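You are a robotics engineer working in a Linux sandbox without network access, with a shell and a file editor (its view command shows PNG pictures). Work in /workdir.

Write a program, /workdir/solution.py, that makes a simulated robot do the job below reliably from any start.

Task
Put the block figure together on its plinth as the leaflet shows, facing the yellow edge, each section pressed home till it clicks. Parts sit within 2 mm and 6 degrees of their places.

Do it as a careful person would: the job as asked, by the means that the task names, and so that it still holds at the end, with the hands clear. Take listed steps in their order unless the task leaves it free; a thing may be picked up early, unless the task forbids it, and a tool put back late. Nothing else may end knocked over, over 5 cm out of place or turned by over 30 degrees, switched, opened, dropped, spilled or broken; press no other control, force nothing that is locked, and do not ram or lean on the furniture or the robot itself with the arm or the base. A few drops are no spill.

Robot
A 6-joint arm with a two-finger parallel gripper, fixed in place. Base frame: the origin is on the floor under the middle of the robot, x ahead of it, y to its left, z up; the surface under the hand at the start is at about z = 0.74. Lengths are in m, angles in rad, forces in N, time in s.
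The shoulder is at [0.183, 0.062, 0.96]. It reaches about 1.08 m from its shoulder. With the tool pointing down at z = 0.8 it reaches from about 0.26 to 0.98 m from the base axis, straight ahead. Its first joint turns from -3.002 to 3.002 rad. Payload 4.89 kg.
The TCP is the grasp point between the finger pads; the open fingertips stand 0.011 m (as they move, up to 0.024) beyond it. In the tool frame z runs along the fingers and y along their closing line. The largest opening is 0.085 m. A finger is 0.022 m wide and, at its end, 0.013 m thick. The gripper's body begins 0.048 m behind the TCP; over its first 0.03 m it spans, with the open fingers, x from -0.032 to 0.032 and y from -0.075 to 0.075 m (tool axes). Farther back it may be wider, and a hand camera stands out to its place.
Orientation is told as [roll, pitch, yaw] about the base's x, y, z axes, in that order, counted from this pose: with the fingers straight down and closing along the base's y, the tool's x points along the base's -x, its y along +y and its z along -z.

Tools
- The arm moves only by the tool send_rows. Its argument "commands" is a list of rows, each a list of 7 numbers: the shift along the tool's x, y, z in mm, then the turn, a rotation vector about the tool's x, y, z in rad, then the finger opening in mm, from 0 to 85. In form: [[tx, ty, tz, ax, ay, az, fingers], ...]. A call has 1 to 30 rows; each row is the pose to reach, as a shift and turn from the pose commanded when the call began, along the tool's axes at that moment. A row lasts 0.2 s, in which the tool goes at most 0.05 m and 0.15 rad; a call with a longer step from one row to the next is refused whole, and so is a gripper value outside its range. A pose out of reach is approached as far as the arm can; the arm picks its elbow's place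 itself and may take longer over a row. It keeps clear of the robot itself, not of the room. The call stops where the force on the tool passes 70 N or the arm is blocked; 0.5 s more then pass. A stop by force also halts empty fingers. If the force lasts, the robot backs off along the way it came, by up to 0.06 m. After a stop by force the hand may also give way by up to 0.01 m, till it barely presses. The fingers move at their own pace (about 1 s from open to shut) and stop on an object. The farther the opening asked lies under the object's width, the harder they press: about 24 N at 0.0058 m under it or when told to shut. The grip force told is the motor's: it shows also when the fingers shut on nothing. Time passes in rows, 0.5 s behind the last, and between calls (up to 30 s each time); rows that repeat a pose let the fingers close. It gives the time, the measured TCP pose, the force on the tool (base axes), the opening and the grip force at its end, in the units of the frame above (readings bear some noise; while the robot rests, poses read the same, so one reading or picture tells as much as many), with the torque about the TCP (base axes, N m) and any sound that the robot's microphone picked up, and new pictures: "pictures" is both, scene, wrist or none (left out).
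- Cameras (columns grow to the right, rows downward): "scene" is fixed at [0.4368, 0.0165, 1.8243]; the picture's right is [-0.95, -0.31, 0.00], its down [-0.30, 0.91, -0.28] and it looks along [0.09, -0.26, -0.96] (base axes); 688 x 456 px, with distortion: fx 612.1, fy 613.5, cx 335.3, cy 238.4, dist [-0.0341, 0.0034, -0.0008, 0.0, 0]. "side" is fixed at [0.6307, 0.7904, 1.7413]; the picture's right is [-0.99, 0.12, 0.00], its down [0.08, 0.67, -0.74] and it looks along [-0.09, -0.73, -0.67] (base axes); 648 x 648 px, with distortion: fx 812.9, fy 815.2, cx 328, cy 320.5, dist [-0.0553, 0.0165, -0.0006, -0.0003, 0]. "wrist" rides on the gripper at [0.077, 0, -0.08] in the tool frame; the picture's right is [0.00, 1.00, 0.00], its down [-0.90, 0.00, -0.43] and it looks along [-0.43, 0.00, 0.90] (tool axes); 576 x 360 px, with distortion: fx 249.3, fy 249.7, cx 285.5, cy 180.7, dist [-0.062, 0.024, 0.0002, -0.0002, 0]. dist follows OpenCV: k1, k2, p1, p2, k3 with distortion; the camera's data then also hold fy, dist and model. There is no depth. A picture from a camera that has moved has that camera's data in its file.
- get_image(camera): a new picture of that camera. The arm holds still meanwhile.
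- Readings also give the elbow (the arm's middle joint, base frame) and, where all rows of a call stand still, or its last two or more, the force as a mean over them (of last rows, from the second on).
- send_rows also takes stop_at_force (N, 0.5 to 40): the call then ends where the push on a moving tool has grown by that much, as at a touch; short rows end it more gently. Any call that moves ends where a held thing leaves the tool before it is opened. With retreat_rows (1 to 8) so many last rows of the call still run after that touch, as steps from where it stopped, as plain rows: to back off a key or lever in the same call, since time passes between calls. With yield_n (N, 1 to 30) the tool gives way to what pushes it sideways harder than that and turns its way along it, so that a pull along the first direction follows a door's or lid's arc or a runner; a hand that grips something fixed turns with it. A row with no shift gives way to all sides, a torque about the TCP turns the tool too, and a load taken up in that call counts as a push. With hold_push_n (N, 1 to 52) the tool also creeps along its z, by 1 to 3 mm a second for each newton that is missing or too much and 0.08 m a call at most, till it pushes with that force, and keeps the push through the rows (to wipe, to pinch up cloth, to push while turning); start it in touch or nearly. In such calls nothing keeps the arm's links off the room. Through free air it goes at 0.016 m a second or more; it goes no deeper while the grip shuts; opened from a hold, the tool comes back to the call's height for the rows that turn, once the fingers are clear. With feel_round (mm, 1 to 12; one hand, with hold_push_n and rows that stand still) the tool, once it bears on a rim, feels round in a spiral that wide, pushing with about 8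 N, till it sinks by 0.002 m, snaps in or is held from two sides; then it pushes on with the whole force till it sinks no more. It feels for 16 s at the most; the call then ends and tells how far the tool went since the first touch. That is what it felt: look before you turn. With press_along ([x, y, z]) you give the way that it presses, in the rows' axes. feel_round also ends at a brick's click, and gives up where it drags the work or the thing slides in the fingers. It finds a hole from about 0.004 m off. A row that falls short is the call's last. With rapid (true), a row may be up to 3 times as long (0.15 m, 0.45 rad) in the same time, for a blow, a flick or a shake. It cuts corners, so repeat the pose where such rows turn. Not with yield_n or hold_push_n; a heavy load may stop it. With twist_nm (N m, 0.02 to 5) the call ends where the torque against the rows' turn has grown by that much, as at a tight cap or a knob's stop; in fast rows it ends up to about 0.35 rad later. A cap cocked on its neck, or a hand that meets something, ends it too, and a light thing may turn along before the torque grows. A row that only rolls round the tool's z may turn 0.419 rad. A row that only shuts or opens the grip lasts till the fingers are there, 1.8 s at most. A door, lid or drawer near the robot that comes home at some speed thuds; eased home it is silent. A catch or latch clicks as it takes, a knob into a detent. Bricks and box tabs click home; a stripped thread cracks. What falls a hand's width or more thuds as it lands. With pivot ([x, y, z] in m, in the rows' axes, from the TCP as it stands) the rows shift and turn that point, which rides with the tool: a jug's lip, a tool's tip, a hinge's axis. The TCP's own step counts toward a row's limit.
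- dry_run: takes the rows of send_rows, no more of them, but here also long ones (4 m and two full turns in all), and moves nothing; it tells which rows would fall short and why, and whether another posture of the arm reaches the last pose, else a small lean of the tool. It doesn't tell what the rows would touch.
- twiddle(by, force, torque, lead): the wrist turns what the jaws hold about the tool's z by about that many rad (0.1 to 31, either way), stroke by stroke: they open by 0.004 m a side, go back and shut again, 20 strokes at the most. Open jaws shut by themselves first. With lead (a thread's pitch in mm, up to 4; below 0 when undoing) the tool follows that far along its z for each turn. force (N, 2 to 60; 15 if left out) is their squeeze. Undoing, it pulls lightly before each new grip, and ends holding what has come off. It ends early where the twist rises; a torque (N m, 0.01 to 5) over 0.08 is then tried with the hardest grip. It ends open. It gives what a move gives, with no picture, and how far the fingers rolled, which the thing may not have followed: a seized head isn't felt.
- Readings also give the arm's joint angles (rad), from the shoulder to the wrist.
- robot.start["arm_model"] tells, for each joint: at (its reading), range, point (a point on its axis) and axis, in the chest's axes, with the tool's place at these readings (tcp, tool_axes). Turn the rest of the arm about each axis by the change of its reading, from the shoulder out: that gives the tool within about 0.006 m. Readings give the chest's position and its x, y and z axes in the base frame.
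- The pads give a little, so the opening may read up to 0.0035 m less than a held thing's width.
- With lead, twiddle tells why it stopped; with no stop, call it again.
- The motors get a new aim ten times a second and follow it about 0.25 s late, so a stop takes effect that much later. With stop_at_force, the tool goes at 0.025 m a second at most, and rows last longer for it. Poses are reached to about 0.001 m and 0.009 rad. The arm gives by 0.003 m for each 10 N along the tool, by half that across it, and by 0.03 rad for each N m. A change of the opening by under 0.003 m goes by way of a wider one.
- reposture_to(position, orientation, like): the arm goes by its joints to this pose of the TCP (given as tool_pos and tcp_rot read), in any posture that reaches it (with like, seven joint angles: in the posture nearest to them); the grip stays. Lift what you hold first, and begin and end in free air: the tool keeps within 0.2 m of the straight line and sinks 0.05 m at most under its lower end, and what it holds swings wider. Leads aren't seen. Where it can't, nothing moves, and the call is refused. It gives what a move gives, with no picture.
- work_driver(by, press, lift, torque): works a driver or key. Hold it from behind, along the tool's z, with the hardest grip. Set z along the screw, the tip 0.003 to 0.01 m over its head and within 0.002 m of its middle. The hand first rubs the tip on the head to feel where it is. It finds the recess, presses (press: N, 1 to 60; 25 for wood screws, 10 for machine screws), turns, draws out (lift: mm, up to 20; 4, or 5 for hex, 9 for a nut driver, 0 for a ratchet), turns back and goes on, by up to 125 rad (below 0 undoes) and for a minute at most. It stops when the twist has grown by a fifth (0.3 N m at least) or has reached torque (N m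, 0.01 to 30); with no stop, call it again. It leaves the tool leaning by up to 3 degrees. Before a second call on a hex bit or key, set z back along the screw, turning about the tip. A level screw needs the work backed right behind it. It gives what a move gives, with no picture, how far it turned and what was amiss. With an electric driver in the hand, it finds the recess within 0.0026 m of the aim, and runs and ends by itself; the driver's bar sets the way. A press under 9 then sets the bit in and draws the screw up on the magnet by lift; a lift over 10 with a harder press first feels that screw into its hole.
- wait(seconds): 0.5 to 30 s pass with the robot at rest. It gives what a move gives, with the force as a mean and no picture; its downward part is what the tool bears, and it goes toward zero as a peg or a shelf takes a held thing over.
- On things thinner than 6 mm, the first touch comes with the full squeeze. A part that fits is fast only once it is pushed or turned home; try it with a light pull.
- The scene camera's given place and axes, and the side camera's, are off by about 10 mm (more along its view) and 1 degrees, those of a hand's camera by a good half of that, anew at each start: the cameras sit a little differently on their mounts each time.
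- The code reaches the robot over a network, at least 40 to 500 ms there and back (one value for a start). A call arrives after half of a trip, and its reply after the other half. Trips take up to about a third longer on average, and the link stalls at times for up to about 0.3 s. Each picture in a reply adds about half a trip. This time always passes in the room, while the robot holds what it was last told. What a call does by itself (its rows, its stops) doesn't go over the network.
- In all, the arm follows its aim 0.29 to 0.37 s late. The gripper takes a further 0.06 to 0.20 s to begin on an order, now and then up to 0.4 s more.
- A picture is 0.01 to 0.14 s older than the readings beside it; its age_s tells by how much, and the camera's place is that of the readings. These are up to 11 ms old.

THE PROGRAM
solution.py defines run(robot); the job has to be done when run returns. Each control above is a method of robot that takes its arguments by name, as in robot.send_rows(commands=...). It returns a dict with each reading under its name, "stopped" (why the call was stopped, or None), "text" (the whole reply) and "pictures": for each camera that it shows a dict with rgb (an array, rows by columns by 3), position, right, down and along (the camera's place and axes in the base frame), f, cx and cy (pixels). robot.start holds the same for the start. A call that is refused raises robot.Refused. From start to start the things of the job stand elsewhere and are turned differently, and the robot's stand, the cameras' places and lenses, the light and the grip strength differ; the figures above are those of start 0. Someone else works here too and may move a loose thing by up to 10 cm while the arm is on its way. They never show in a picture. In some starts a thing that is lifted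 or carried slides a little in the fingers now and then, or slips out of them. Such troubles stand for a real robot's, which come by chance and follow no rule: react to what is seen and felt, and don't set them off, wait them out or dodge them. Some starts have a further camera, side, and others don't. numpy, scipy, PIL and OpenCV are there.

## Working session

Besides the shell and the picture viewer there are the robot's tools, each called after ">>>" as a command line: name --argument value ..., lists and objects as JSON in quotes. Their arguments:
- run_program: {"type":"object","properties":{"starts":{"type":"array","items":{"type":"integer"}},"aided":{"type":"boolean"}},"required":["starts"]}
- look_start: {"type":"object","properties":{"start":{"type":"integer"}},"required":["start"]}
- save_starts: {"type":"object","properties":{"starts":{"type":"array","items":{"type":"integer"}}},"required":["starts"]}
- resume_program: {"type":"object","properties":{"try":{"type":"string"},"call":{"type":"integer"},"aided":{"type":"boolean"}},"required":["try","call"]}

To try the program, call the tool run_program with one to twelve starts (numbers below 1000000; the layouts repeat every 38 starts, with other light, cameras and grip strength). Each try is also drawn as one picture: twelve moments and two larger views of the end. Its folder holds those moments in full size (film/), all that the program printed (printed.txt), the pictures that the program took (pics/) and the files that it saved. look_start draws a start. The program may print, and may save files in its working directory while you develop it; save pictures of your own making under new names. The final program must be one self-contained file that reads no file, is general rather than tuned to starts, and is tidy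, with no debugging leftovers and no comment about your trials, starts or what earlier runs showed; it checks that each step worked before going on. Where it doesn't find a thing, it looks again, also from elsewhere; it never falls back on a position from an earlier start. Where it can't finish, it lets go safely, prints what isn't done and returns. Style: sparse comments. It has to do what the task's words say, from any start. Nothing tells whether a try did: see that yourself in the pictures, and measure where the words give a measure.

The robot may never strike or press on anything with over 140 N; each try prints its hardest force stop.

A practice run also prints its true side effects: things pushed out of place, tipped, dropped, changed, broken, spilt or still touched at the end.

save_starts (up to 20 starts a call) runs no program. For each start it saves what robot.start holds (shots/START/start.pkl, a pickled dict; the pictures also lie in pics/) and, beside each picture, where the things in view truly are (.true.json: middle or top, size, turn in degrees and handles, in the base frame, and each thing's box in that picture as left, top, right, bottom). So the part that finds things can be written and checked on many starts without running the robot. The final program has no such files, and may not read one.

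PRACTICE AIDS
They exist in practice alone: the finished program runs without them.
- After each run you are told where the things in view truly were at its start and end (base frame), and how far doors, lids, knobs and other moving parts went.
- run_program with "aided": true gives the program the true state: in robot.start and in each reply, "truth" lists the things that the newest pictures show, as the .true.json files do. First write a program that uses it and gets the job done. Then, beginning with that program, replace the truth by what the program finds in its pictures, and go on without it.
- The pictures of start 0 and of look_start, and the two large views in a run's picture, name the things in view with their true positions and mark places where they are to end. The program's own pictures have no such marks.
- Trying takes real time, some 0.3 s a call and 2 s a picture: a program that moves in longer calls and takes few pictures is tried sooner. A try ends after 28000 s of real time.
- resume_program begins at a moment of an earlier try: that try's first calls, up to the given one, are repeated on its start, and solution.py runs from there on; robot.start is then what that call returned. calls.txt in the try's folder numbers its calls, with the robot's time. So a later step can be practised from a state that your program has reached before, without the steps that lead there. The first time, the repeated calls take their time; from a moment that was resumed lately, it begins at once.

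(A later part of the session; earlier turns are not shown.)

```bash
cd /workdir && wc -l src/*.py && cat t5.py && cat src/e_scene.py
```

```text
   273 src/a_geom.py
   131 src/b_view.py
    31 src/c_net.py
   202 src/d_fit.py
   189 src/e_scene.py
   107 src/f_arm.py
   291 src/g_plan.py
   405 src/h_build.py
  1225 src/x_weights.py
  2854 total
from dev import *
for run in sorted(glob.glob('runs/01[1-9]*')):
    try: L=pickle.load(open(run+'/log.pkl','rb'))
    except Exception: continue
    s=int(run.split('start')[1]); _,mat,leaf=pickle.load(open(f'fits/scene{s%38}.pkl','rb'))
    if 'mat' not in L[0]: continue
    print(s,*[f"{round(S.gap(T,c[k])[0]*1000)}" for c in (L[0],L[-1]) for S,T,k in ((MAT,mat,'mat'),(LEAFLET,leaf,'leaflet'))],end=' | ')


# ---------------------------------------------------------------- what stands on the table

MAT_TOP = TABLE + MAT.high[2]
SURE, LIKELY = 0.6, 0.42


class Part(Body):
    """A section with its place in the plinth's frame, and the holds on it that have failed."""

    def __init__(self, name, shape, x, z):
        super().__init__(shape)
        self.name, self.goal, self.failed = name, pose(np.array([x, 0, z]) * MM), []


def leaflet_steps():
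    return [[Part('white-booted leg', leg(WHITE), -24, 24), Part('red-booted leg', leg(RED), 24, 24)],
            [Part('hip section', HIP, 0, 60)], [Part('belly section', BELLY, 0, 78)], [Part('chest section', CHEST, 0, 96)],
            [Part('neck section', NECK, 0, 120)], [Part('snout section', SNOUT, 0, 138)], [Part('brow section', BROW, 0, 156)],
            [Part('left ear', EAR, -36, 180), Part('right ear', EAR, 36, 180), Part('little crown', CROWN, 0, 180)],
            [Part('white-sleeved arm', arm(WHITE, -1), -64, 120), Part('red-sleeved arm', arm(RED, 1), 64, 120)],
            [Part('white hand', hand(WHITE), -72, 162), Part('red hand', hand(RED), 72, 162)]]


@functools.lru_cache(None)
def search_turns(shape):
    step = np.clip(0.5 / shape.radius, 8, 20) * DEG
    turns = []
    for rest in shape.rests:
        same = sum((rest @ S[:3, :3])[2] @ rest[2] > 0.99 for S in shape.twins)
        turns += [rot(EZ * a) @ rest for a in np.linspace(0, 2 * np.pi / same, round(2 * np.pi / same / step), endpoint=False)]
    return turns


@functools.lru_cache(None)
def colour_areas(shape):
    """The most of each colour that the shape can show from above."""
    return np.max([np.bincount(COLOUR[shape.kinds], shape.areas * np.maximum(shape.normals @ R[2], 0.15), len(FACES))
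                   for R in shape.rests], 0)


class Scene:
    def __init__(self):
        self.steps = leaflet_steps()
        self.loose = sorted((part for step in self.steps for part in step), key=lambda part: -part.shape.areas.sum())
        self.doubted = set()
        self.figure = Body(PLINTH)
        self.mat, self.leaflet = Body(MAT, slack=FLAT), Body(LEAFLET, slack=FLAT * [1, 1, 10, 10, 10, 1])
        self.cloth = np.zeros((0, 3))

    def pieces(self, *but):
        return pieces_of([self.figure, *self.loose], *but)

    def fix(self, part):
        self.figure.riders.append((part.shape, part.goal))
        self.loose.remove(part)

    def mat_margin(self, points):
        """How far inside the mat's edge points lie."""
        return (MAT.high[:2] - np.abs(apply(inv(self.mat.pose), points)[..., :2])).min(-1)

    def ground(self, points, margin=0.0):
        return np.where(self.mat_margin(points) > -margin, MAT_TOP, TABLE)

    def levels(self, place, pieces):
        """The heights at which a part may lie around a place: on the ground, on the plinth or on top of something."""
        starts = place * [1, 1, 0] + grid([-0.015, 0, 0.015], [-0.015, 0, 0.015], [1.2])
        tops = [1.2 - entry(shape.boxes, apply(inv(T), starts), np.tile(-T[2, :3], (len(starts), 1)))[0] for shape, T in pieces]
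        found = [float(self.ground(place, 0.01))]
        for top in np.sort(np.r_[np.max(tops, 0), tops[0]] if tops else []):
            if top > found[-1] + 0.012:
                found.append(top)
        return found

    def find_mat(self, views):
        clues = [Clues(view) for view in views]
        cells = grid(np.arange(-0.4, 1.2, 0.02), np.arange(-1.0, 1.0, 0.02), [MAT_TOP])
        felt = sum(c.at(cells)[:, FIRST[FELT]] for c in clues).reshape(80, -1)
        kit = sum(np.maximum(c.at(cells)[:, 1:FIRST[FELT]].max(1), 0) for c in clues).reshape(80, -1)
        start = cells[(ndimage.gaussian_filter(np.maximum(felt, 0), 5) * ndimage.gaussian_filter(kit, 8)).argmax()]
        found = [home_in(clues, MAT, lambda x, y, a: pose([x, y, TABLE], rot(EZ * a)), [*start[:2], a], [0.1, 0.1, 0.5])
                 for a in np.arange(3) * np.pi / 3]
        self.mat.pose, score = max(found, key=lambda f: f[1])
        if self.mat.pose[:3, 1] @ self.mat.middle < 0:
            self.mat.pose = self.mat.pose @ MAT.twins[1]
        return score > 0.1

    def find_leaflet(self, views):
        def place(x, y, a):
            return self.mat.pose @ pose([x, y, 0.0055], rot(EZ * a) @ rot(-EX * 30 * DEG))

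        self.leaflet.pose, _ = home_in([Clues(view) for view in views], LEAFLET, place, [0, 0.22, 0], [0.16, 0.06, 0.2])
        refine(views, [self.leaflet], self.pieces(), (10, 6, 4))

    def find_cloth(self, views):
        """Keeps the space that the pictures show as cloth from the table up, to a heap's height."""
        columns = grid(np.arange(-0.56, 0.56, 0.01), np.arange(-0.2, 0.36, 0.01), [0])[:, None] + np.outer(np.arange(0.005, 0.05, 0.01), EZ)
        cells = apply(self.mat.pose, columns)
        votes = np.array([np.where(view.shows(cells), view.support(view.project(cells), FIRST[CLOTH]), np.nan) for view in views])
        filled = ((votes > 0.5).sum(0) >= 2) & ((votes < 0.5).sum(0) <= (votes > 0.5).sum(0) // 6) & (self.mat_margin(cells) < 0)
        self.cloth = cells[np.logical_and.accumulate(filled, 1)]

    def settle(self, views, body, others, windows=(6, 4, 3)):
        """Fits a body freely, then lays it flat if it is nearly so."""
        body.slack = FREE
        refine(views, [body], others, windows)
        up = body.pose[2, :3]
        rest = max((R @ S[:3, :3] for R in body.shape.rests for S in body.shape.twins), key=lambda R: R[2] @ up)[2]
        corners = apply(body.pose, body.shape.corners)
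        low = corners[corners[:, 2] < corners[:, 2].min() + 5 * MM]
        flat = body.shape.standing(body.pose[:3, :3] @ turn_onto(rest, up), body.middle, self.ground(low).max())
        on_edge = self.mat_margin(body.middle) < 8 * MM and self.mat_margin(low).max() > -2 * MM
        distance, angle = body.shape.gap(flat, body.pose)
        if distance < 3.5 * MM and angle * body.shape.radius < (0.7 if on_edge else 3) * MM:
            body.pose, body.slack = flat, FLAT
            refine(views, [body], others, windows[-1:])

    def spots(self, shape, clues, count):
        """The places where the unexplained colours best add up to the shape's."""
        xs, ys = np.arange(-0.56, 0.56, 0.005), np.arange(-0.27, 0.33, 0.005)
        cells = apply(self.mat.pose, grid(xs, ys, [0.024]))
        total, weights = np.zeros((len(cells), len(FACES))), 1e-3
        for c in clues:
            values = c.at(cells)
            weight = unit(cells - c.view.eye)[:, 2:] ** 6 * values.any(1, keepdims=True)
            total, weights = total + weight * np.maximum(np.maximum.reduceat(values, FIRST, 1), 0), weights + weight
        spread = 0.55 * shape.radius
        shares = (total / weights)[:, BLACK:FELT].reshape(len(xs), len(ys), -1)
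        amounts = ndimage.gaussian_filter(shares, (spread / 0.005,) * 2 + (0,)) * 2 * np.pi * spread ** 2
        wanted = colour_areas(shape)[BLACK:FELT]
        score = np.sum(np.sqrt(np.minimum(amounts, wanted) * wanted) - 0.3 * np.maximum(amounts - wanted, 0), -1) / wanted.sum()
        peaks = np.flatnonzero((score == ndimage.maximum_filter(score, 5)) & (score > 0.15))
        return cells[peaks[np.argsort(-score.ravel()[peaks])[:count]]]

    def guesses(self, shape, clues, spot, levels):
        """The best distinct resting poses near a spot, each with a score that compares between spots."""
        clues = [c for c in clues if c.view.shows(spot[None], 5)[0]]
        clues = sorted(clues, key=lambda c: np.linalg.norm(c.view.eye - spot))[:4]
        if not clues:
            return []
        span = np.linspace(-1, 1, 9) * (0.25 * shape.radius + 7 * MM)
        shifts = grid(span, span, [0])
        poses = np.array([shape.standing(R, spot, level) for level in levels for R in search_turns(shape)])
        scores = sum(c.match(shape, poses, shifts) for c in clues) / (len(clues) + 0.5) / shape.areas.sum() * 4
        found = []
        for k in np.argsort(-scores.max(1))[:40]:
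            T = shifted(poses[k], shifts[scores[k].argmax()])
            if all(shape.gap(T, other)[1] > 50 * DEG for _, other in found):
                found.append((scores[k].max(), T))
        return found

    def seek(self, body, views, spots=None, least=LIKELY):
        """Searches the pictures for a body, at given spots or anywhere; returns the best fit's quality and its lead."""
        shape, others = body.shape, self.pieces(body, *self.doubted)
        clues = [Clues(view, others) for view in views]
        guesses = [g for spot in (self.spots(shape, clues, 4) if spots is None else spots)
                   for g in self.guesses(shape, clues, spot, self.levels(spot, others))]
        guesses = sorted(guesses, key=lambda g: -g[0])
        starts = [T for score, T in guesses[:4] if score > max(0.6 * guesses[0][0], 0.05)]
        results = []
        for T in starts if spots is None or body.pose is None else [body.pose, *starts]:
            trial = Body(shape, T, riders=body.riders)
            near = sorted((v for v in views if v.shows(trial.middle[None], -10)[0]), key=lambda v: np.linalg.norm(v.eye - trial.middle))[:4]
            if near:
                self.settle(near, trial, others, (8, 5, 3, 3))
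                quality, amount = judge(views, trial, others)
                results.append((quality * amount / (amount + 0.1), trial))
        quality, best = max(results, key=lambda r: r[0], default=(0.0, None))
        if quality > least:
            body.pose, body.slack = best.pose, best.slack
            self.doubted.discard(body)
        return quality, quality - max((q for q, other in results if shape.gap(other.pose, best.pose)[1] > 30 * DEG), default=0.0)

    def take_stock(self, views):
        """Finds all loose parts afresh, the large and clear ones first, so that they are not taken for others."""
        for part in self.loose:
            part.pose = None
        for least in (SURE, LIKELY):
            for part in self.loose:
                if part.pose is None:
                    self.seek(part, views, least=least)

    def agreement(self, view, shape, T, others):
        """How well one picture bears out a shape at a pose, from -1 to 1; 0 if it shows too little of it."""
        if np.linalg.norm(shape.middle(T) - view.eye) > 0.45 or not view.shows(shape.middle(T)[None], 10)[0]:
            return 0.0
        area, agreed = coverage(view, shape, T, others + self.leaflet.pieces)
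        return agreed / area if area > 0.06 * shape.areas.sum() else 0.0
```

```bash
cd /workdir && cat src/h_build.py
```

```text
# ---------------------------------------------------------------- the job

SURVEY = [(-0.34, -0.07, 60), (-0.34, 0.13, 25), (-0.12, 0.13, -25), (0.12, 0.13, 25),
          (0.34, 0.13, -25), (0.34, -0.07, -60), (0.12, -0.09, -25), (-0.12, -0.09, 25)]
HOVER = 0.014


class Builder:
    def __init__(self, robot):
        self.arm, self.scene = Arm(robot), Scene()
        self.lens, self.mount = inv(self.arm.tool) @ camera_pose(robot.start['pictures']['wrist']), np.eye(4)
        self.held = self.grasp = self.imprint = None

    # moving and looking

    @property
    def load(self):
        return [] if self.held is None else [(self.held.shape, self.arm.tool @ self.grasp)]

    @property
    def room(self):
        return Room(self.scene, self.arm, held=None if self.held is None else (self.held.shape, self.grasp))

    def travel(self, goal, opening=0.085):
        """Goes to a pose by a clear way; False if there is none."""
        arm, room, empty = self.arm, self.room, self.held is None
        openings = arm.width, opening if empty else arm.width
        for last in (False, False, True):
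            cramped = room.clearance(arm.tool, *openings) < 2 * MM and not last
            if not (cramped and empty and abs(opening - arm.width) > 3 * MM):
                way = room.route(arm.tool, goal, 0.016, *openings) or room.route(arm.tool, goal, 0.006, *openings)
                if way is not None or not cramped:
                    break
            arm.line(backed(arm.tool, 0.025) if empty else shifted(arm.tool, 0.025 * EZ), 0.005, stop_at_force=5)
        if way is None:
            return False
        if empty:
            arm.opening = opening
        pace = (0.06, 0.3) if empty else (0.022, 0.13)
        if arm.follow([T for A, B in zip(way, way[1:]) for T in room.between(A, B, *pace) + [B]], rapid=empty):
            raise Trouble('the hand was stopped on its way' if empty else 'the carry was cut short')
        return True

    def look(self):
        """Takes a picture, and notes which loose parts it shows to be gone from their places."""
        arm, scene = self.arm, self.scene
        view = View(arm.picture('wrist'), self.mount, arm.tool @ self.lens, arm.tool, arm.width, self.load)
        scene.doubted |= {part for part in scene.loose if part.pose is not None
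                          and scene.agreement(view, part.shape, part.pose, scene.pieces(part)) < -0.3}
        return view

    def outward(self, place):
        return heading_of(place - self.arm.base)

    def look_at(self, target, heading, distance, tilt=30 * DEG, radius=0.0):
        """A list with a picture of the target, empty if the hand can't get anywhere that shows it."""
        for T in itertools.islice(self.room.viewpoints(target, heading, distance, tilt, radius), 8):
            if self.travel(T):
                return [self.look()]
        return []

    def survey(self, sense=1):
        mat = self.scene.mat.pose
        stops = [(apply(mat, np.array([x, y, 0.02])), heading_of(mat[:3, 1]) + sense * turn * DEG) for x, y, turn in SURVEY]
        first = np.argmin([np.linalg.norm(target - self.arm.tool[:3, 3]) for target, _ in stops])
        return [view for stop in stops[first:] + stops[:first] for view in self.look_at(*stop, 0.3, 14 * DEG)]

    # finding things

    def explore(self):
        """Finds the mat, the plinth and the parts, and on them how the wrist camera really sits."""
        scene, figure = self.scene, self.scene.figure
        overview = View(self.arm.picture('scene'), np.eye(4))
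        if not scene.find_mat([overview]) and not scene.find_mat([View(self.arm.picture('scene'), np.eye(4)), self.look()]):
            raise Trouble('the mat was not found')
        scene.find_leaflet([overview])
        views = self.survey()
        if scene.seek(figure, views, least=0.3)[0] < 0.3:
            views += self.survey(-1)
            if scene.seek(figure, views, least=0.2)[0] < 0.2:
                raise Trouble('the plinth was not found')
        for turn in (-85 * DEG, 0, 85 * DEG):
            views += self.look_at(figure.middle, self.outward(figure.middle) + turn, 0.19, radius=0.1)
        figure.slack = FLAT * [1, 1, 30, 10, 10, 1]
        refine(views, [figure, scene.mat], windows=(14, 10, 6, 4, 3), calibrate=True)
        scene.seek(figure, views, [figure.middle])
        refine(views, [figure, scene.mat], windows=(4, 3), calibrate=True)
        scene.take_stock(views)
        refine(views, [figure, scene.mat] + [part for part in scene.loose if part.pose is not None], windows=(3, 3), calibrate=True)
        refine([overview], [Body(shape, T, FLAT * 1e-3) for shape, T in scene.pieces() + scene.mat.pieces], windows=(12, 8, 5, 3), calibrate=True)
        scene.find_leaflet(views + [overview])
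        scene.find_cloth(views + [overview])
        for part in scene.loose:
            if part.pose is None:
                self.find_in(part, views)

    def find_in(self, part, views, spots=()):
        """Searches the pictures for a part, then looks closely at whatever else in them might be it."""
        scene = self.scene
        if scene.seek(part, views, least=SURE)[0] > SURE:
            return True
        known = scene.pieces(*scene.doubted)
        for spot in [*scene.spots(part.shape, [Clues(view, known) for view in views], 3), *spots]:
            close = [view for turn in (-0.7, 0.7) for view in self.look_at(spot, self.outward(spot) + turn, 0.18, 22 * DEG, 0.03)]
            if scene.seek(part, close, [spot])[0] > LIKELY:
                return True
        return False

    def search(self, part):
        """Looks for a part around the place where it was last, then over the whole table."""
        scene, last = self.scene, None if part.pose is None else part.middle
        part.pose = None
        scene.doubted.discard(part)
        if last is not None:
            views = [view for turn in (-0.6, 0.6) for view in self.look_at(last, self.outward(last) + turn, 0.28, 14 * DEG, 0.03)]
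            if views and self.find_in(part, views, [last]):
                return True
        for sense in (1, -1):
            views = self.survey(sense)
            if not self.track_figure(views):
                self.find_figure()
            if sense < 0:
                for side in (-EY, EY):
                    views += self.look_at(scene.figure.middle, heading_of(scene.figure.pose[:3, :3] @ side), 0.25, 40 * DEG, 0.25)
                scene.take_stock(views)
            if part.pose is not None or self.find_in(part, views):
                return True
        return False

    def track_figure(self, views, least=LIKELY):
        """Fits the figure to new pictures; False if they don't bear it out."""
        if not views:
            return False
        figure, others = self.scene.figure, self.scene.pieces(self.scene.figure)
        seen = Body(PLINTH, figure.pose, figure.slack, riders=figure.riders)
        refine(views, [seen], others, (8, 5, 3, 3))
        quality, amount = judge(views, seen, others)
        if quality > least and amount > 0.06:
            figure.pose = seen.pose
        return figure.pose is seen.pose

    def find_figure(self):
        """Looks at the figure from farther off, in case it has been moved."""
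        scene, figure, views = self.scene, self.scene.figure, []
        for turn in (0.5, -0.5, 1.4, -1.4):
            views += self.look_at(figure.middle, self.outward(figure.middle) + turn, 0.32, 28 * DEG, 0.25)
            if len(views) > 1 and (self.track_figure(views) or scene.seek(figure, views)[0] > LIKELY):
                return
        if not self.track_figure(views, 0.25):
            raise Trouble('the figure was not found')

    def sight_figure(self, hover):
        """Finds the figure from over a seat; from beside it where the load is in the way, or else from farther off."""
        for aside in (0, 0.055, -0.055):
            if self.travel(hover @ pose(EY * aside)) and self.track_figure([self.gauge()]):
                return
        self.find_figure()

    def inspect(self, part):
        """Looks at a part from near by, from more sides if need be, till its pose is certain; returns the pictures."""
        scene, shape, views, quality = self.scene, part.shape, [], 0
        heading = heading_of(part.pose[:3, 1] + part.pose[:3, 2]) + 20 * DEG
        heading -= np.pi * round(wrap(heading - self.outward(part.middle)) / np.pi)
        side = -np.sign(wrap(heading - self.outward(part.middle)))
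        for turn in (0, 75 * side, -75 * side, 150 * side):
            views += self.look_at(part.middle, heading + turn * DEG, 0.125 + 0.8 * shape.radius, 33 * DEG, shape.radius)
            quality, lead = scene.seek(part, views, [part.middle], least=0.3)
            if views and quality < 0.3 or quality > SURE and lead > 0.05 and (part.slack is FLAT or len(views) > 1):
                break
        if quality < LIKELY:
            scene.doubted.add(part)
            raise Trouble(f'the {part.name} is not where it was')
        return views

    def gauge(self):
        """Follows how the held part has slid between the fingers; returns the picture."""
        view = self.look()
        if self.arm.width < 8 * MM:
            raise Trouble('the part has left the fingers')
        self.grasp = self.imprint.follow(view, self.grasp)
        view.load = self.load
        return view

    # handling

    def seats(self, part):
        return [self.scene.figure.pose @ part.goal @ S for S in part.shape.twins]

    def choose_hold(self, part, install, *ignored):
        """A hold that takes the part straight to its seat, or else one that leaves it better placed on the mat."""
        room, shape, leaning = Room(self.scene, self.arm, part, *ignored), part.shape, lean(part.pose)
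        best = room.best_hold(part, holds(shape), self.seats(part) if install else [], 47 * DEG, 32 * DEG)
        for turn, rest in shape.releases:
            gain = lean(turn) == 0 or lean(turn) < leaning - 0.5
            price = 2 + 2 * lean(turn) + 2 * (rest > 0) + 5 * (not gain)
            if best[0] > price + 4 and (gain or turn[2] @ part.pose[2, :3] > 0.9):
                cost, hold, opening = room.best_hold(part, holds(shape), room.free_poses(shape, turn, part.middle))
                if cost + price < best[0]:
                    best = cost + price, hold, opening
        if best[1] is None and not install:
            best = room.best_hold(part, rough_holds(part, self.outward(part.middle)), room.free_poses(shape, part.pose[:3, :3], part.middle))
        return best[1:]

    def pick(self, part, install):
        """Takes a part up; False if the fingers can't get at it."""
        arm, scene = self.arm, self.scene
        views = self.inspect(part)
        hold, opening = self.choose_hold(part, install)
        if hold is None:
            return False
        part.failed.append(hold.pose)
        if not self.travel(backed(part.pose @ hold.pose, APPROACH), opening):
            raise Trouble('there is no clear way to the part')
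        view, others = self.look(), scene.pieces(part)
        alone = Body(part.shape, part.pose, part.slack)
        refine([view], [alone], others, (8, 5, 3))
        scene.settle(views + [view], part, others, (4, 3))
        quality, amount = judge([view], part, others)
        if amount > 0.15 and quality < max(0.12, judge([view], alone, others)[0] - 0.12):
            raise Trouble(f'the {part.name} has moved')
        grip = part.pose @ hold.pose
        arm.align(backed(grip, APPROACH - 0.005))
        arm.line(grip, 0.004, stop_at_force=6)
        if np.linalg.norm(arm.tool[:3, 3] - grip[:3, 3]) < 3.5 * MM:
            arm.grip(0)
        if arm.opening > 0 or not -hold.give < arm.width - hold.width < 2.5 * MM:
            self.let_go(opening)
            raise Trouble(f'the fingers did not get the {part.name}')
        across = shifted(inv(arm.tool) @ grip, -EY * (inv(arm.tool) @ grip)[1, 3])
        self.held, self.grasp, part.pose, arm.heard = part, pose(across[:3, 3]) @ inv(hold.pose), None, ''
        self.imprint = Imprint(self.look(), part.shape, self.grasp)
        if arm.line(shifted(arm.tool, EZ * 0.025), 0.005, stop_at_force=8):
            if arm.width > 8 * MM:
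                arm.line(grip, 0.004, stop_at_force=3)
                self.let_go(opening)
            raise Trouble(f'the {part.name} did not come up')
        return True

    def let_go(self, opening):
        arm = self.arm
        if self.held is not None:
            self.held.pose, self.held = arm.tool @ self.grasp, None
        arm.grip(opening)
        arm.line(backed(arm.tool, APPROACH), 0.014)

    def install(self, part):
        """Presses the held part home; False if it has to be gripped anew."""
        arm, figure = self.arm, self.scene.figure

        def over(height, aside=0.0):
            return figure.pose @ shifted(seat, np.array([aside * seat[0, 3], 0, height])) @ inv(self.grasp)

        for _ in range(4):
            seats = [T for T in self.seats(part) if slant(T @ inv(self.grasp)) < 38 * DEG]
            _, target, opening = Room(self.scene, arm).placing(self.grasp, arm.width, seats)
            if target is None:
                return False
            seat = inv(figure.pose) @ target
            self.sight_figure(over(0.026, 0.25))
            if np.linalg.norm(over(0.026, 0.25)[:3, 3] - arm.tool[:3, 3]) > 0.012:
                if not self.travel(over(0.026, 0.25)):
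                    return False
                self.gauge()
            if arm.line(over(0.02), 0.005, stop_at_force=8):
                raise Trouble('the hand was stopped')
            arm.align(over(HOVER))
            arm.line(over(-2 * MM), 0.002, stop_at_force=5)
            if not arm.clicked and arm.width > 8 * MM:
                arm.push(-figure.pose[:3, 2], 20, feel_round=3)
            if arm.clicked:
                self.scene.fix(part)
                self.let_go(opening)
                return True
            arm.line(shifted(arm.tool, over(0.02)[2, 3] * EZ - arm.tool[2, 3] * EZ), 0.005)
            arm.line(over(0.026, 0.25), 0.01)
        return False

    def confirm(self, parts, views):
        """Checks in pictures that parts that have clicked are in their seats; one found elsewhere counts as loose again."""
        scene, figure = self.scene, self.scene.figure

        def without(part):
            return [rider for rider in figure.riders if rider[1] is not part.goal]

        def agreement(part):
            rest = Body(PLINTH, figure.pose, riders=without(part))
            return sum(scene.agreement(view, part.shape, figure.pose @ part.goal, rest.pieces) for view in views)

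        for turn in (0.6, -0.6):
            self.track_figure(views)
            parts = [part for part in parts if agreement(part) < 0.15]
            if not parts:
                return
            middle = np.mean([part.shape.middle(figure.pose @ part.goal) for part in parts], 0)
            views = views + self.look_at(middle, self.outward(middle) + turn, 0.17, 35 * DEG, 0.06)
        if not self.track_figure(views):
            self.find_figure()
        for part in [part for part in parts if agreement(part) < -0.7]:
            figure.riders, part.pose = without(part), figure.pose @ part.goal
            scene.loose.append(part)
            found = self.search(part)
            if found and part.shape.gap(part.pose, figure.pose @ part.goal)[0] > 5 * MM:
                print(f'The {part.name} has come off.')
                continue
            if not found:
                print(f'The {part.name} has clicked home, but does not show in its seat.')
            scene.fix(part)

    def set_down(self):
        """Puts the held part on a free spot of the mat, as upright as this grasp allows."""
        arm, shape = self.arm, self.held.shape
        room = Room(self.scene, arm)
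        self.gauge()
        for turn in [turn for turn, _ in shape.releases if slant(pose(axes=turn) @ inv(self.grasp)) < 68 * DEG]:
            targets = room.free_poses(shape, turn, arm.tool[:3, 3])
            for _ in range(3):
                _, target, opening = room.placing(self.grasp, arm.width, targets)
                if target is None:
                    break
                if self.travel(shifted(target @ inv(self.grasp), EZ * 0.03)):
                    self.gauge()
                    arm.line(shifted(target @ inv(self.grasp), EZ * 0.012), 0.005, stop_at_force=5)
                    arm.line(shifted(target @ inv(self.grasp), EZ * -0.005), 0.002, stop_at_force=3)
                    return self.let_go(opening)
                targets = [T for T in targets if shape.gap(T, target)[0] > 0.02]
        arm.line(shifted(arm.tool, EZ * (TABLE - arm.tool[2, 3])), 0.004, stop_at_force=3)
        self.let_go(min(arm.width + 0.012, 0.085))

    def recover(self):
        """Leaves the hand empty after a step has gone wrong."""
        for _ in range(3):
            if self.held is not None and self.arm.width < 8 * MM:
                part, self.held, place = self.held, None, self.arm.tool[:3, 3]
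                part.pose = part.shape.standing(np.eye(3), place, self.scene.levels(place, self.scene.pieces())[-1])
                self.scene.doubted.add(part)
            if self.held is None:
                return
            with contextlib.suppress(Trouble):
                self.set_down()

    def make_room(self, part):
        """Moves a part that the fingers can't get at, or what is in its way, to a free spot."""
        distances = {other: np.linalg.norm(other.middle - part.middle) - other.shape.radius
                     for other in self.scene.loose if other is not part and other.pose is not None}
        near = [other for other in sorted(distances, key=distances.get)[:4] if distances[other] < 0.11]
        blocking = [other for other in near if self.choose_hold(part, True, other)[0] is not None]
        for other in dict.fromkeys([*blocking, part, *near]):
            if self.pick(other, False):
                return self.set_down()
        raise Trouble(f'the fingers cannot get at the {part.name}')

    def add(self, part):
        scene = self.scene
        for _ in range(12):
            if part not in scene.loose:
                return
            try:
                for other in [other for other in scene.loose if other in scene.doubted]:
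                    self.search(other)
                if part.pose is None and not self.search(part):
                    break
                if not self.pick(part, True):
                    self.make_room(part)
                elif self.install(part):
                    self.confirm([part], [self.look()])
                else:
                    self.set_down()
            except Trouble as trouble:
                print(f'Trying again with the {part.name}: {trouble}.')
                self.recover()
        if part in scene.loose:
            raise Trouble(f'the {part.name} could not be ' + ('found' if part.pose is None else 'fitted'))

    def build(self):
        scene, parts = self.scene, [part for step in self.scene.steps for part in step]
        self.explore()
        for _ in range(3):
            for part in parts:
                self.add(part)
            middle = scene.figure.middle + 0.16 * EZ
            views = [view for turn in (-0.7, 0.7) for view in self.look_at(middle, self.outward(middle) + turn, 0.2, 30 * DEG, 0.2)]
            self.confirm([part for part in parts if PEG not in part.shape.cells], views)
            if not scene.loose:
                return

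    def withdraw(self):
        self.recover()
        if self.scene.mat.pose is not None:
            raised = self.room.at_level(self.arm.tool, max(self.arm.tool[2, 3], 1.08))
            if raised is not None:
                self.travel(raised)


def run(robot):
    builder = Builder(robot)
    try:
        builder.build()
    except Trouble as trouble:
        print(f'Stopped: {trouble}')
    with contextlib.suppress(Trouble):
        builder.withdraw()
    left = [part.name for step in builder.scene.steps for part in step if part in builder.scene.loose]
    print('Not fitted: ' + ', '.join(left) if left else 'The figure is complete.')
```

```bash
cd /workdir && cat src/d_fit.py src/b_view.py && cat dev.py rp.py
```

```text
# ---------------------------------------------------------------- fitting shapes to pictures

FREE = np.array([0.02, 0.02, 0.02, 0.4, 0.4, 0.4])
FLAT = np.array([0.02, 0.02, 0.0001, 0.001, 0.001, 0.4])
MOUNT = np.array([0.006, 0.006, 0.008, 0.012, 0.012, 0.012])


class Body:
    """A shape at a pose, with the shapes fixed on it; `slack` is how freely a fit may move it along and about `axes`."""

    def __init__(self, shape, T=None, slack=FREE, axes=np.eye(3), riders=()):
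        self.shape, self.pose, self.slack, self.axes, self.riders = shape, T, slack, axes, list(riders)

    @property
    def middle(self):
        return self.shape.middle(self.pose)

    @property
    def pieces(self):
        return [] if self.pose is None else [(self.shape, self.pose)] + [(s, self.pose @ T) for s, T in self.riders]


def pieces_of(bodies, *but):
    return [piece for body in bodies if body not in but for piece in body.pieces]


def find_edges(view, body, others, window):
    """Looks across the body's outline for the change of class: points on it, pixels found, ways and strengths."""
    pieces, found = body.pieces, []
    for i, (shape, T) in enumerate(pieces):
        to = shape.middle(T) - view.eye
        if to @ view.camera[:3, 2] > 0.5 * np.linalg.norm(to) - shape.radius:
            local, *rest = view.outline(shape, T, pieces[:i] + pieces[i + 1:] + others)
            found.append((apply(T, local), *rest))
    if not any(len(f[0]) for f in found):
        return None
    points, pixels, way, inner, outer = map(np.concatenate, zip(*found))
    steps = np.arange(-window - 2, window + 3)
    line = pixels[:, None] + way[:, None] * steps[:, None]
    own = view.support(line, inner[:, None])
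    backdrop = (COLOUR[outer] == OTHER) | (COLOUR[outer] >= FELT)
    contrast = own - np.where(backdrop[:, None], 1 - own, view.support(line, outer[:, None]))
    fall = (contrast[:, :-5] + contrast[:, 1:-4] + contrast[:, 2:-3] - contrast[:, 3:-2] - contrast[:, 4:-1] - contrast[:, 5:]) / 5
    at = steps[2:-3] + 0.5
    best, rows = (fall * np.exp(-0.5 * (at / window) ** 2)).argmax(1), np.arange(len(fall))
    before, after = contrast[rows, best + 2], contrast[rows, best + 3]
    offset = at[best] + np.clip(before / np.maximum(before - after, 0.02) - 0.5, -1, 1)
    return points, pixels + way * offset[:, None], way, np.clip(fall[rows, best], 0, 1), offset


def refine(views, bodies, others=(), windows=(6, 4, 3), calibrate=False):
    """Moves the bodies, and on request the views' shared camera mount, till their outlines lie on the pictures' edges."""
    anchors, mount = [body.pose for body in bodies], views[0].mount
    for window in windows:
        seen = []
        for view, (i, body) in itertools.product(views, enumerate(bodies)):
            edges = find_edges(view, body, pieces_of(bodies, body) + list(others), window)
            if edges is not None:
                seen.append((view, i, apply(inv(body.pose), edges[0]), *edges[1:4]))
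        for _ in range(3):
            H, g = np.zeros((6 * len(bodies) + 6,) * 2), np.zeros(6 * len(bodies) + 6)
            for view, i, local, pixels, way, strength in seen:
                camera, world = view.camera, apply(bodies[i].pose, local)
                p = apply(inv(camera), world)
                error = np.sum((view.pixels(p) - pixels) * way, 1)
                a = way * view.focal / p[:, 2:]
                a = np.c_[a, -np.sum(a * p[:, :2], 1) / p[:, 2]]
                b = a @ camera[:3, :3].T
                J = np.c_[b, np.cross(world - bodies[i].middle, b), -a, -np.cross(p, a)]
                weighted = J.T * (strength ** 2 / (1 + (3 * error / window) ** 2) / 3)
                at = np.r_[6 * i:6 * i + 6, -6:0]
                H[np.ix_(at, at)] += weighted @ J
                g[at] += weighted @ error
            for i, (body, anchor) in enumerate(zip(bodies, anchors)):
                J = np.kron(np.eye(2), body.axes.T) / body.slack[:, None]
                H[6 * i:6 * i + 6, 6 * i:6 * i + 6] += J.T @ J
                g[6 * i:6 * i + 6] += J.T @ J @ np.r_[body.middle - body.shape.middle(anchor), rotvec(body.pose @ inv(anchor))]
            H[-6:, -6:] += np.diag(1 / MOUNT ** 2)
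            g[-6:] += np.r_[mount[:3, 3], rotvec(mount)] / MOUNT ** 2
            n = len(g) if calibrate else len(g) - 6
            steps = -np.linalg.solve(H[:n, :n], g[:n]).reshape(-1, 6)
            for body, step in zip(bodies, steps):
                body.pose = pose(body.middle + step[:3], rot(step[3:])) @ shifted(body.pose, -body.middle)
            if calibrate:
                mount[:] = mount @ pose(steps[-1, :3], rot(steps[-1, 3:]))


def coverage(view, shape, T, others=()):
    """The area of a shape that a picture should show, and that area weighted by agreement from -1 to 1."""
    corners = view.project(apply(T, shape.corners))
    low, high = np.maximum(corners.min(0), 0), np.minimum(corners.max(0), view.size - 1)
    if (high - low).min() < 3:
        return np.zeros(2)
    step = max(1.5, np.sqrt(np.prod(high - low) / 1200))
    pixels = grid(*[np.arange(a, b, step) for a, b in zip(low, high)])
    rays = view.rays(pixels)
    distance, kinds, owner = view.trace([(shape, T), *others], rays)
    mine = (owner == 0) & (view.hand_distance(rays) > distance)
    area = (step * distance[mine] / view.focal[0]) ** 2 * (rays[mine] @ view.camera[:3, 2]) ** 3
    return np.array([area.sum(), area @ (2 * view.support(pixels[mine], kinds[mine]) - 1)])


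def judge(views, body, others=()):
    """How well the pictures bear a body out, from about 0 to 1, and how many whole views of it they amount to."""
    pieces, others = body.pieces, list(others)
    area, agreed = sum(coverage(view, *piece, pieces[:i] + pieces[i + 1:] + others)
                       for view in views for i, piece in enumerate(pieces))
    edges = [e for e in (find_edges(view, body, others, 3) for view in views) if e is not None]
    if area <= 0 or not edges:
        return 0.0, 0.0
    strength, offset = (np.concatenate([e[k] for e in edges]) for k in (3, 4))
    sharp = np.sum(strength * np.exp(-0.5 * (offset / 1.3) ** 2)) / np.sum(np.maximum(strength, 0.35))
    return 0.6 * agreed / area + 0.4 * sharp, area / sum(shape.areas.sum() / 4 for shape, _ in pieces)


class Clues:
    """A view's evidence from -1 to 1 that neither the fingers nor the known things account for."""
    RIM = 40

    def __init__(self, view, known=()):
        self.view = view
        height, width = view.evidence.shape[:2]
        rays = view.rays(grid(np.arange(0, height, 2), np.arange(0, width, 2))[:, ::-1] * 2 + 1.5)

        def spread(marks):
            return cv2.dilate(marks.reshape((height + 1) // 2, (width + 1) // 2, -1).repeat(2, 0).repeat(2, 1), None)[:height, :width]

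        expected = spread(np.eye(len(COLOUR), dtype=np.uint8)[view.trace(known, rays)[1]])
        explained = np.clip((view.evidence * expected)[..., 1:].max(-1, keepdims=True) / np.float32(150) - np.float32(0.4), 0, 1)
        values = (view.evidence / np.float32(127.5) - np.float32(0.75)) * (1 - explained) - np.float32(0.25)
        values[spread(np.isfinite(view.hand_distance(rays)).astype(np.uint8)) > 0] = 0
        self.values = np.pad(values, ((self.RIM,) * 2, (self.RIM,) * 2, (0, 0)))

    def index(self, points):
        at = np.rint((self.view.project(points) - 0.5) / 2) + self.RIM
        x, y = np.moveaxis(np.clip(at, self.RIM // 2, np.array(self.values.shape[1::-1]) - self.RIM // 2 - 1).astype(int), -1, 0)
        return (y * self.values.shape[1] + x) * len(COLOUR)

    def at(self, points):
        return self.values.ravel()[self.index(points)[..., None] + np.arange(len(COLOUR))]

    def match(self, shape, poses, shifts):
        """Agreeing area for each of the poses under each of some small shifts."""
        eye = self.view.eye
        origins = np.einsum('ki,kij->kj', eye - poses[:, :3, 3], poses[:, :3, :3])
        sight = shape.points - origins[:, None]
        k, n = np.nonzero(np.sum(sight * shape.normals, -1) < 0)
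        sight = sight[k, n]
        weight = -shape.areas[n] * np.sum(unit(sight) * shape.normals[n], 1) * (entry(shape.boxes, origins[k], sight)[0] > 0.999)
        world = np.einsum('nij,nj->ni', poses[k, :3, :3], shape.points[n]) + poses[k, :3, 3]
        spot = world.mean(0)
        dx, dy = np.clip(np.rint((self.view.project(spot + shifts) - self.view.project(spot)) / 2), -self.RIM // 2, self.RIM // 2).astype(int).T
        found = self.values.ravel()[(self.index(world) + shape.kinds[n])[:, None] + (dy * self.values.shape[1] + dx) * len(COLOUR)]
        return np.add.reduceat(found * weight[:, None].astype(np.float32), np.searchsorted(k, np.arange(len(poses))))


def home_in(clues, shape, place, start, spread):
    """Coarse-to-fine search over the three numbers from which `place` makes a pose."""
    best, steps = np.array(start, float), grid(*[np.linspace(-1, 1, 5)] * 3) * spread
    for shrink in 0.6 ** np.arange(7):
        poses = np.array([place(*p) for p in best + steps * shrink])
        scores = sum(c.match(shape, poses, np.zeros((1, 3)))[:, 0] for c in clues)
        best = best + shrink * steps[scores.argmax()]
    return place(*best), scores.max() / shape.areas.sum() * 2


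class Imprint:
    """The look of a part just gripped, by which later pictures tell how it has slid in the fingers."""

    def __init__(self, view, shape, grasp):
        width, height = view.size // 2
        eye = apply(inv(view.tool), view.eye)
        rays = view.rays(grid(np.arange(height), np.arange(width))[:, ::-1] * 2) @ view.tool[:3, :3]
        distance = entry(shape.boxes, apply(inv(grasp), eye), rays @ grasp[:3, :3])[0]
        bare = distance < entry(finger_boxes(view.opening) + [[-1.5 * MM], [1.5 * MM]], eye, rays)[0]
        bare = np.flatnonzero(ndimage.binary_erosion(bare.reshape(height, width)))
        bare = bare[::len(bare) // 1500 + 1]
        self.points = apply(inv(grasp), eye + rays[bare] * distance[bare, None])
        self.pattern = self.sample(view, grasp[None])[0] if len(bare) > 50 else None

    def sample(self, view, grasps):
        T = inv(view.camera) @ view.tool @ grasps
        pixels = view.pixels(self.points @ T[:, :3, :3].transpose(0, 2, 1) + T[:, None, :3, 3]).astype(np.float32)
        values = cv2.remap(view.texture, pixels[..., 0], pixels[..., 1], cv2.INTER_LINEAR)
        return unit(values - values.mean(1, keepdims=True))

    def follow(self, view, grasp):
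        """The grasp near a given one that best explains a picture; the given one if none does so well."""
        if self.pattern is None:
            return grasp
        middle = apply(grasp, self.points.mean(0))
        away = unit((middle - apply(inv(view.tool), view.eye)) * [1, 0, 1])
        best, steps = np.zeros(3), np.array([0.75 * MM, 3 * MM, 0.07])
        for counts, shrink in (((16, 4, 3), 1), ((2, 2, 2), 0.4), ((2, 2, 2), 0.15)):
            slides = best + grid(*[np.arange(-n, n + 1) for n in counts]) * steps * shrink
            grasps = np.array([pose(middle + cross(EY, away) * a + away * b, rot(EY * turn)) for a, b, turn in slides]) @ shifted(grasp, -middle)
            likeness = np.concatenate([self.sample(view, some) @ self.pattern for some in np.array_split(grasps, 10)])
            k = (likeness - 6 * np.linalg.norm(slides[:, :2], axis=1) - 0.3 * np.abs(slides[:, 2])).argmax()
            best = slides[k]
        return grasps[k] if likeness[k] > 0.42 else grasp


# ---------------------------------------------------------------- the gripper

def tip_reach(opening):
    """How far the fingertips stand beyond the TCP; the fingers swing on an arc."""
    return np.sqrt(0.05715 ** 2 - (opening / 2 - 0.006) ** 2) - 0.033


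def finger_boxes(opening):
    half, tip = opening / 2, tip_reach(opening)
    right = np.array([[[-0.011, half, tip - 0.040], [0.011, half + 0.0135, tip]],
                      [[-0.014, half + 0.001, tip - 0.052], [0.014, half + 0.019, tip - 0.039]],
                      [[-0.014, half + 0.010, tip - 0.064], [0.014, half + 0.035, tip - 0.046]],
                      [[-0.020, half / 2, -0.075], [0.020, half + 0.018, tip - 0.056]],
                      [[-0.014, 0.052, -0.075], [0.014, 0.075, -0.048]]])
    return np.concatenate([right, np.sort(right * [1, -1, 1], axis=1)])


# ---------------------------------------------------------------- pictures

def camera_pose(picture):
    u, _, vt = np.linalg.svd(np.array([picture['right'], picture['down'], picture['along']], float).T)
    return pose(picture['position'], u @ vt)


class View:
    """A picture with its camera. `mount` is the shared correction of the camera's given pose."""

    def __init__(self, picture, mount, given=None, tool=None, opening=0.0, load=()):
        self.rgb, self.mount, self.tool, self.opening, self.load = picture['rgb'], mount, tool, opening, load
        self.given = camera_pose(picture) if given is None else given
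        self.focal = np.array([picture['f'], picture.get('fy', picture['f'])])
        self.middle = np.array([picture['cx'], picture['cy']])
        self.dist = np.array(picture.get('dist', np.zeros(5)), float)
        self.size = np.array(self.rgb.shape[1::-1])

    def evidence(self):
        """Support for each pixel class, 0 to 255; the right colour on another face counts in part."""
        alike = 0.65 * (COLOUR[:, None] == COLOUR) + 0.35 * np.eye(len(COLOUR))
        return (classify(self.rgb) @ (255 * alike).astype(np.float32)).astype(np.uint8)

    def texture(self):
        """The picture's fine detail, at an even contrast."""
        grey = np.log(self.rgb.mean(-1, dtype=np.float32) + 8)
        fine = cv2.GaussianBlur(grey, None, 0.8) - cv2.GaussianBlur(grey, None, 3)
        return fine / (np.sqrt(cv2.GaussianBlur(fine ** 2, None, 6)) + 0.02)

    def support(self, pixels, kinds):
        at = np.clip((pixels - 0.5) / 2, 0, self.size // 2 - 1.001)
        (x, y), (a, b) = np.moveaxis(at.astype(int), -1, 0), np.moveaxis(at % 1, -1, 0)
        e = self.evidence
        return ((e[y, x, kinds] * (1 - a) + e[y, x + 1, kinds] * a) * (1 - b)
                + (e[y + 1, x, kinds] * (1 - a) + e[y + 1, x + 1, kinds] * a) * b) / 255

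    @property
    def camera(self):
        return self.given @ self.mount

    @property
    def eye(self):
        return self.camera[:3, 3]

    def _bend(self, x, y):
        k1, k2, p1, p2, k3 = self.dist
        r = np.minimum(x * x + y * y, 3.0)
        gain = 1 + r * (k1 + r * (k2 + r * k3))
        return x * gain + 2 * p1 * x * y + p2 * (r + 2 * x * x), y * gain + p1 * (r + 2 * y * y) + 2 * p2 * x * y

    def pixels(self, local):
        """Pixels of points in the camera's frame; those behind it land far outside."""
        z = np.maximum(local[..., 2], 1e-4)
        return np.stack(self._bend(local[..., 0] / z, local[..., 1] / z), -1) * self.focal + self.middle

    def project(self, points):
        return self.pixels(apply(inv(self.camera), points))

    def rays(self, pixels):
        aim = (pixels - self.middle) / self.focal
        flat = aim.copy()
        for _ in range(4):
            flat += aim - np.stack(self._bend(flat[..., 0], flat[..., 1]), -1)
        return unit(np.concatenate([flat, np.ones_like(flat[..., :1])], -1)) @ self.camera[:3, :3].T

    def inside(self, pixels, margin=0):
        return ((pixels >= margin) & (pixels <= self.size - 1 - margin)).all(-1)

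    def shows(self, points, margin=0):
        return self.inside(self.project(points), margin) & np.isinf(self.hand_distance(unit(points - self.eye)))

    def hand_distance(self, rays, margin=1.5 * MM):
        """Distance along rays to the fingers or what they hold."""
        distance = np.full(rays.shape[:-1], np.inf)
        if self.tool is not None:
            for boxes, T in [(finger_boxes(self.opening), self.tool), *((shape.boxes, T) for shape, T in self.load)]:
                distance = np.minimum(distance, entry(boxes + [[-margin], [margin]], apply(inv(T), self.eye), rays @ T[:3, :3])[0])
        return distance

    def trace(self, things, rays):
        """Distance, pixel class and index of the first of the things, each a (shape, pose), that rays meet."""
        distance, eye = np.full(len(rays), np.inf), self.eye
        kinds, owner = np.zeros(len(rays), int), np.full(len(rays), -1)
        for i, (shape, T) in enumerate(things):
            to = shape.middle(T) - eye
            near = np.flatnonzero(rays @ to > np.sqrt(max(to @ to - shape.radius ** 2, 0)) - 1e-4)
            if len(near):
                d, k = shape.cast(apply(inv(T), eye), rays[near] @ T[:3, :3])
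                first = d < distance[near]
                distance[near[first]], kinds[near[first]], owner[near[first]] = d[first], k[first], i
        return distance, kinds, owner

    def outline(self, shape, T, others=()):
        """The visible edge points of a shape: place in it, pixel, outward way in the picture and the two classes."""
        world = apply(T, shape.edge_points)
        sight = unit(world - self.eye)
        pixels = self.project(world)
        keep = (np.sum(sight * (shape.edge_normals @ T[:3, :3].T), 1) < -0.12) & self.inside(pixels, 3)
        local, world, pixels, kinds = shape.edge_points[keep], world[keep], pixels[keep], shape.edge_kinds[keep]
        outward = shape.edge_outward[keep] @ T[:3, :3].T
        along = unit(self.project(world + np.cross(outward, shape.edge_normals[keep] @ T[:3, :3].T) * 1e-4) - pixels)
        way = along[:, ::-1] * [1, -1]
        way *= np.sign(np.sum(way * (self.project(world + outward * 1e-4) - pixels), 1))[:, None]
        rays = self.rays(np.concatenate([pixels - 1.2 * way, pixels + 1.5 * way]))
        distance, seen, owner = (a.reshape(2, -1) for a in self.trace([(shape, T), *others], rays))
        reach = np.linalg.norm(world - self.eye, axis=1)
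        covered = (self.hand_distance(rays).reshape(2, -1) < reach - 4 * MM).any(0)
        keep = ((seen[0] == kinds) & (owner[0] == 0) & (np.abs(distance[0] - reach) < 0.04 * reach) & ~covered
                & (seen[1] != kinds) & (distance[1] > 0.96 * reach))
        return local[keep], pixels[keep], way[keep], kinds[keep], seen[1][keep]
import pickle,glob,json,sys,time,os
for f in sorted(glob.glob('/workdir/src/[a-x]_*.py')): exec(compile(open(f).read(),f,'exec'))
from mont import mont
SH={'figure plinth':PLINTH,'white-booted leg':leg(WHITE),'red-booted leg':leg(RED),'hip section':HIP,'belly section':BELLY,'chest section':CHEST,'neck section':NECK,'snout section':SNOUT,'brow section':BROW,'little crown':CROWN,'figure ear':EAR,'white-sleeved arm':arm(WHITE,-1),'red-sleeved arm':arm(RED,1),'white figure hand':hand(WHITE),'red figure hand':hand(RED)}
def toolpose(c): return pose(c['tool_pos'],Rotation.from_euler('xyz',c['tcp_rot']).as_matrix()@TOOL_DOWN)
def truepose(x):
    s=SH[x['name']]; R=rot(EZ*x['yaw']*DEG); c=s.centre.copy()
    if s is PLINTH: c[1]-=0.0005
    T=pose(np.array(x['centre'])-R@c,R)
    for z in (0.74,0.748):
        if abs(T[2,3]-z)<0.0012: T[2,3]=z-0.0001
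    return T
def load(run):
    L=pickle.load(open(run+'/log.pkl','rb')); M=np.eye(4); V=[]
    for c in L:
        if c['rgb'].ndim<3: c['rgb']=cv2.imdecode(c['rgb'],1)
        v=View(c,M,toolpose(c)@c['lens'] if 'lens' in c else None,toolpose(c),c['gw']); v.truth=c['truth']; v.tag=c['tag']; v.c=c; v.belief=c.get('belief',[]); V.append(v)
    return V,M
def draw(v,things,f=4,box=None,gamma=0.7):
    im=((v.rgb[...,::-1]/255.)**gamma*255).astype(np.uint8)
    x0,y0,x1,y1=box if box is not None else (0,0,*v.size)
    im=cv2.copyMakeBorder(im,300,300,300,300,0)[y0+300:y1+300,x0+300:x1+300]
    im=cv2.resize(im,None,fx=f,fy=f,interpolation=cv2.INTER_CUBIC)
    for i,(s,T) in enumerate(things):
        _,p,w,k,o=v.outline(s,T,things[:i]+things[i+1:])
        for q in p: cv2.circle(im,tuple(np.round((q-[x0,y0]+.5)*f-.5).astype(int)),1,(255,0,255),-1)
    return im
def crop(v,s,T,things=None,size=(400,300),k=1.15):
    c=v.project(s.middle(T)); r=s.radius/np.linalg.norm(s.middle(T)-v.eye)*v.focal[0]*k
    w=int(r)+1; h=int(w*size[1]/size[0]); c=np.clip(c,-50,v.size+50).astype(int); w=min(w,240);h=min(h,180)
    return cv2.resize(draw(v,things if things is not None else [(s,T)],size[0]/(2*w),(c[0]-w,c[1]-h,c[0]+w,c[1]+h)),size)
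NAMES={'left ear':'figure ear','right ear':'figure ear','white hand':'white figure hand','red hand':'red figure hand'}
def compare(name,shape,T,truth):
    if T is None: return 9,999,999
    x=min((x for x in truth if x['name']==NAMES.get(name,name)),key=lambda x:np.linalg.norm(x['centre']-shape.middle(T)))
    if x['tilt']<3: d,a=shape.gap(T,truepose(x)); return d,a/DEG,x['tilt']
    return np.linalg.norm(x['centre']-shape.middle(T)),abs(lean(T)/DEG-x['tilt']),x['tilt']
# replay helper: builder in the state of a logged picture
from dev import *
import types
def state(run,i,cloth=True):
    V,M=load(run); c=V[i].c; M[:]=c['mount']; lay=int(run.split('start')[1])%38
    st=pickle.load(open(f'shots/{lay}/start.pkl','rb'))
    b=Builder(types.SimpleNamespace(start=st)); sc=b.scene; b.mount=M; b.lens=c.get('lens',b.lens)
    b.arm.state=dict(tool_pos=c['tool_pos'],tcp_rot=c['tcp_rot'],gripper_width=c['gw'])
    sc.mat.pose,sc.leaflet.pose=c['mat'],c['leaflet']; bel=dict(c['belief']); sc.figure.pose=bel['figure plinth']
    for p in [p for s in sc.steps for p in s]:
        if p.name in bel: p.pose=bel[p.name]
        else: sc.loose.remove(p); sc.figure.riders.append((p.shape,p.goal))
        if p.name==c['held']: b.held,b.grasp,p.pose=p,c['grasp'],None
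    if cloth: sc.find_cloth(V[:11])
    return b,V,{p.name:p for s in sc.steps for p in s}
def why(room,T,opening,closed=None):
    p=room.arm.posture(T,True)
    if p is None: return 'reach'
    h=p[2]; x,y,_=apply(inv(room.scene.mat.pose),h).T; boxes,corners=hand_boxes(round(opening,3),round(opening if closed is None else closed,3))
    d,i=room.tree.query(h); g=box_distance(boxes,apply(inv(T),room.points))-room.radii; k=g.argmin()
    return dict(house=(round((d.min()-.075)*1000),room.points[i[d.argmin()]].round(3).tolist()),low=round((h[:,2].min()-MAT_TOP-.075)*1000),wx=round((.64-np.abs(x).max()-.075)*1000),wy=round((.45-y.max()-.075)*1000),floor=round(room.height(T,corners)*1000),hand=(round(g[k]*1000),room.points[k].round(3).tolist(),apply(inv(T),room.points[k]).round(3).tolist()))
```

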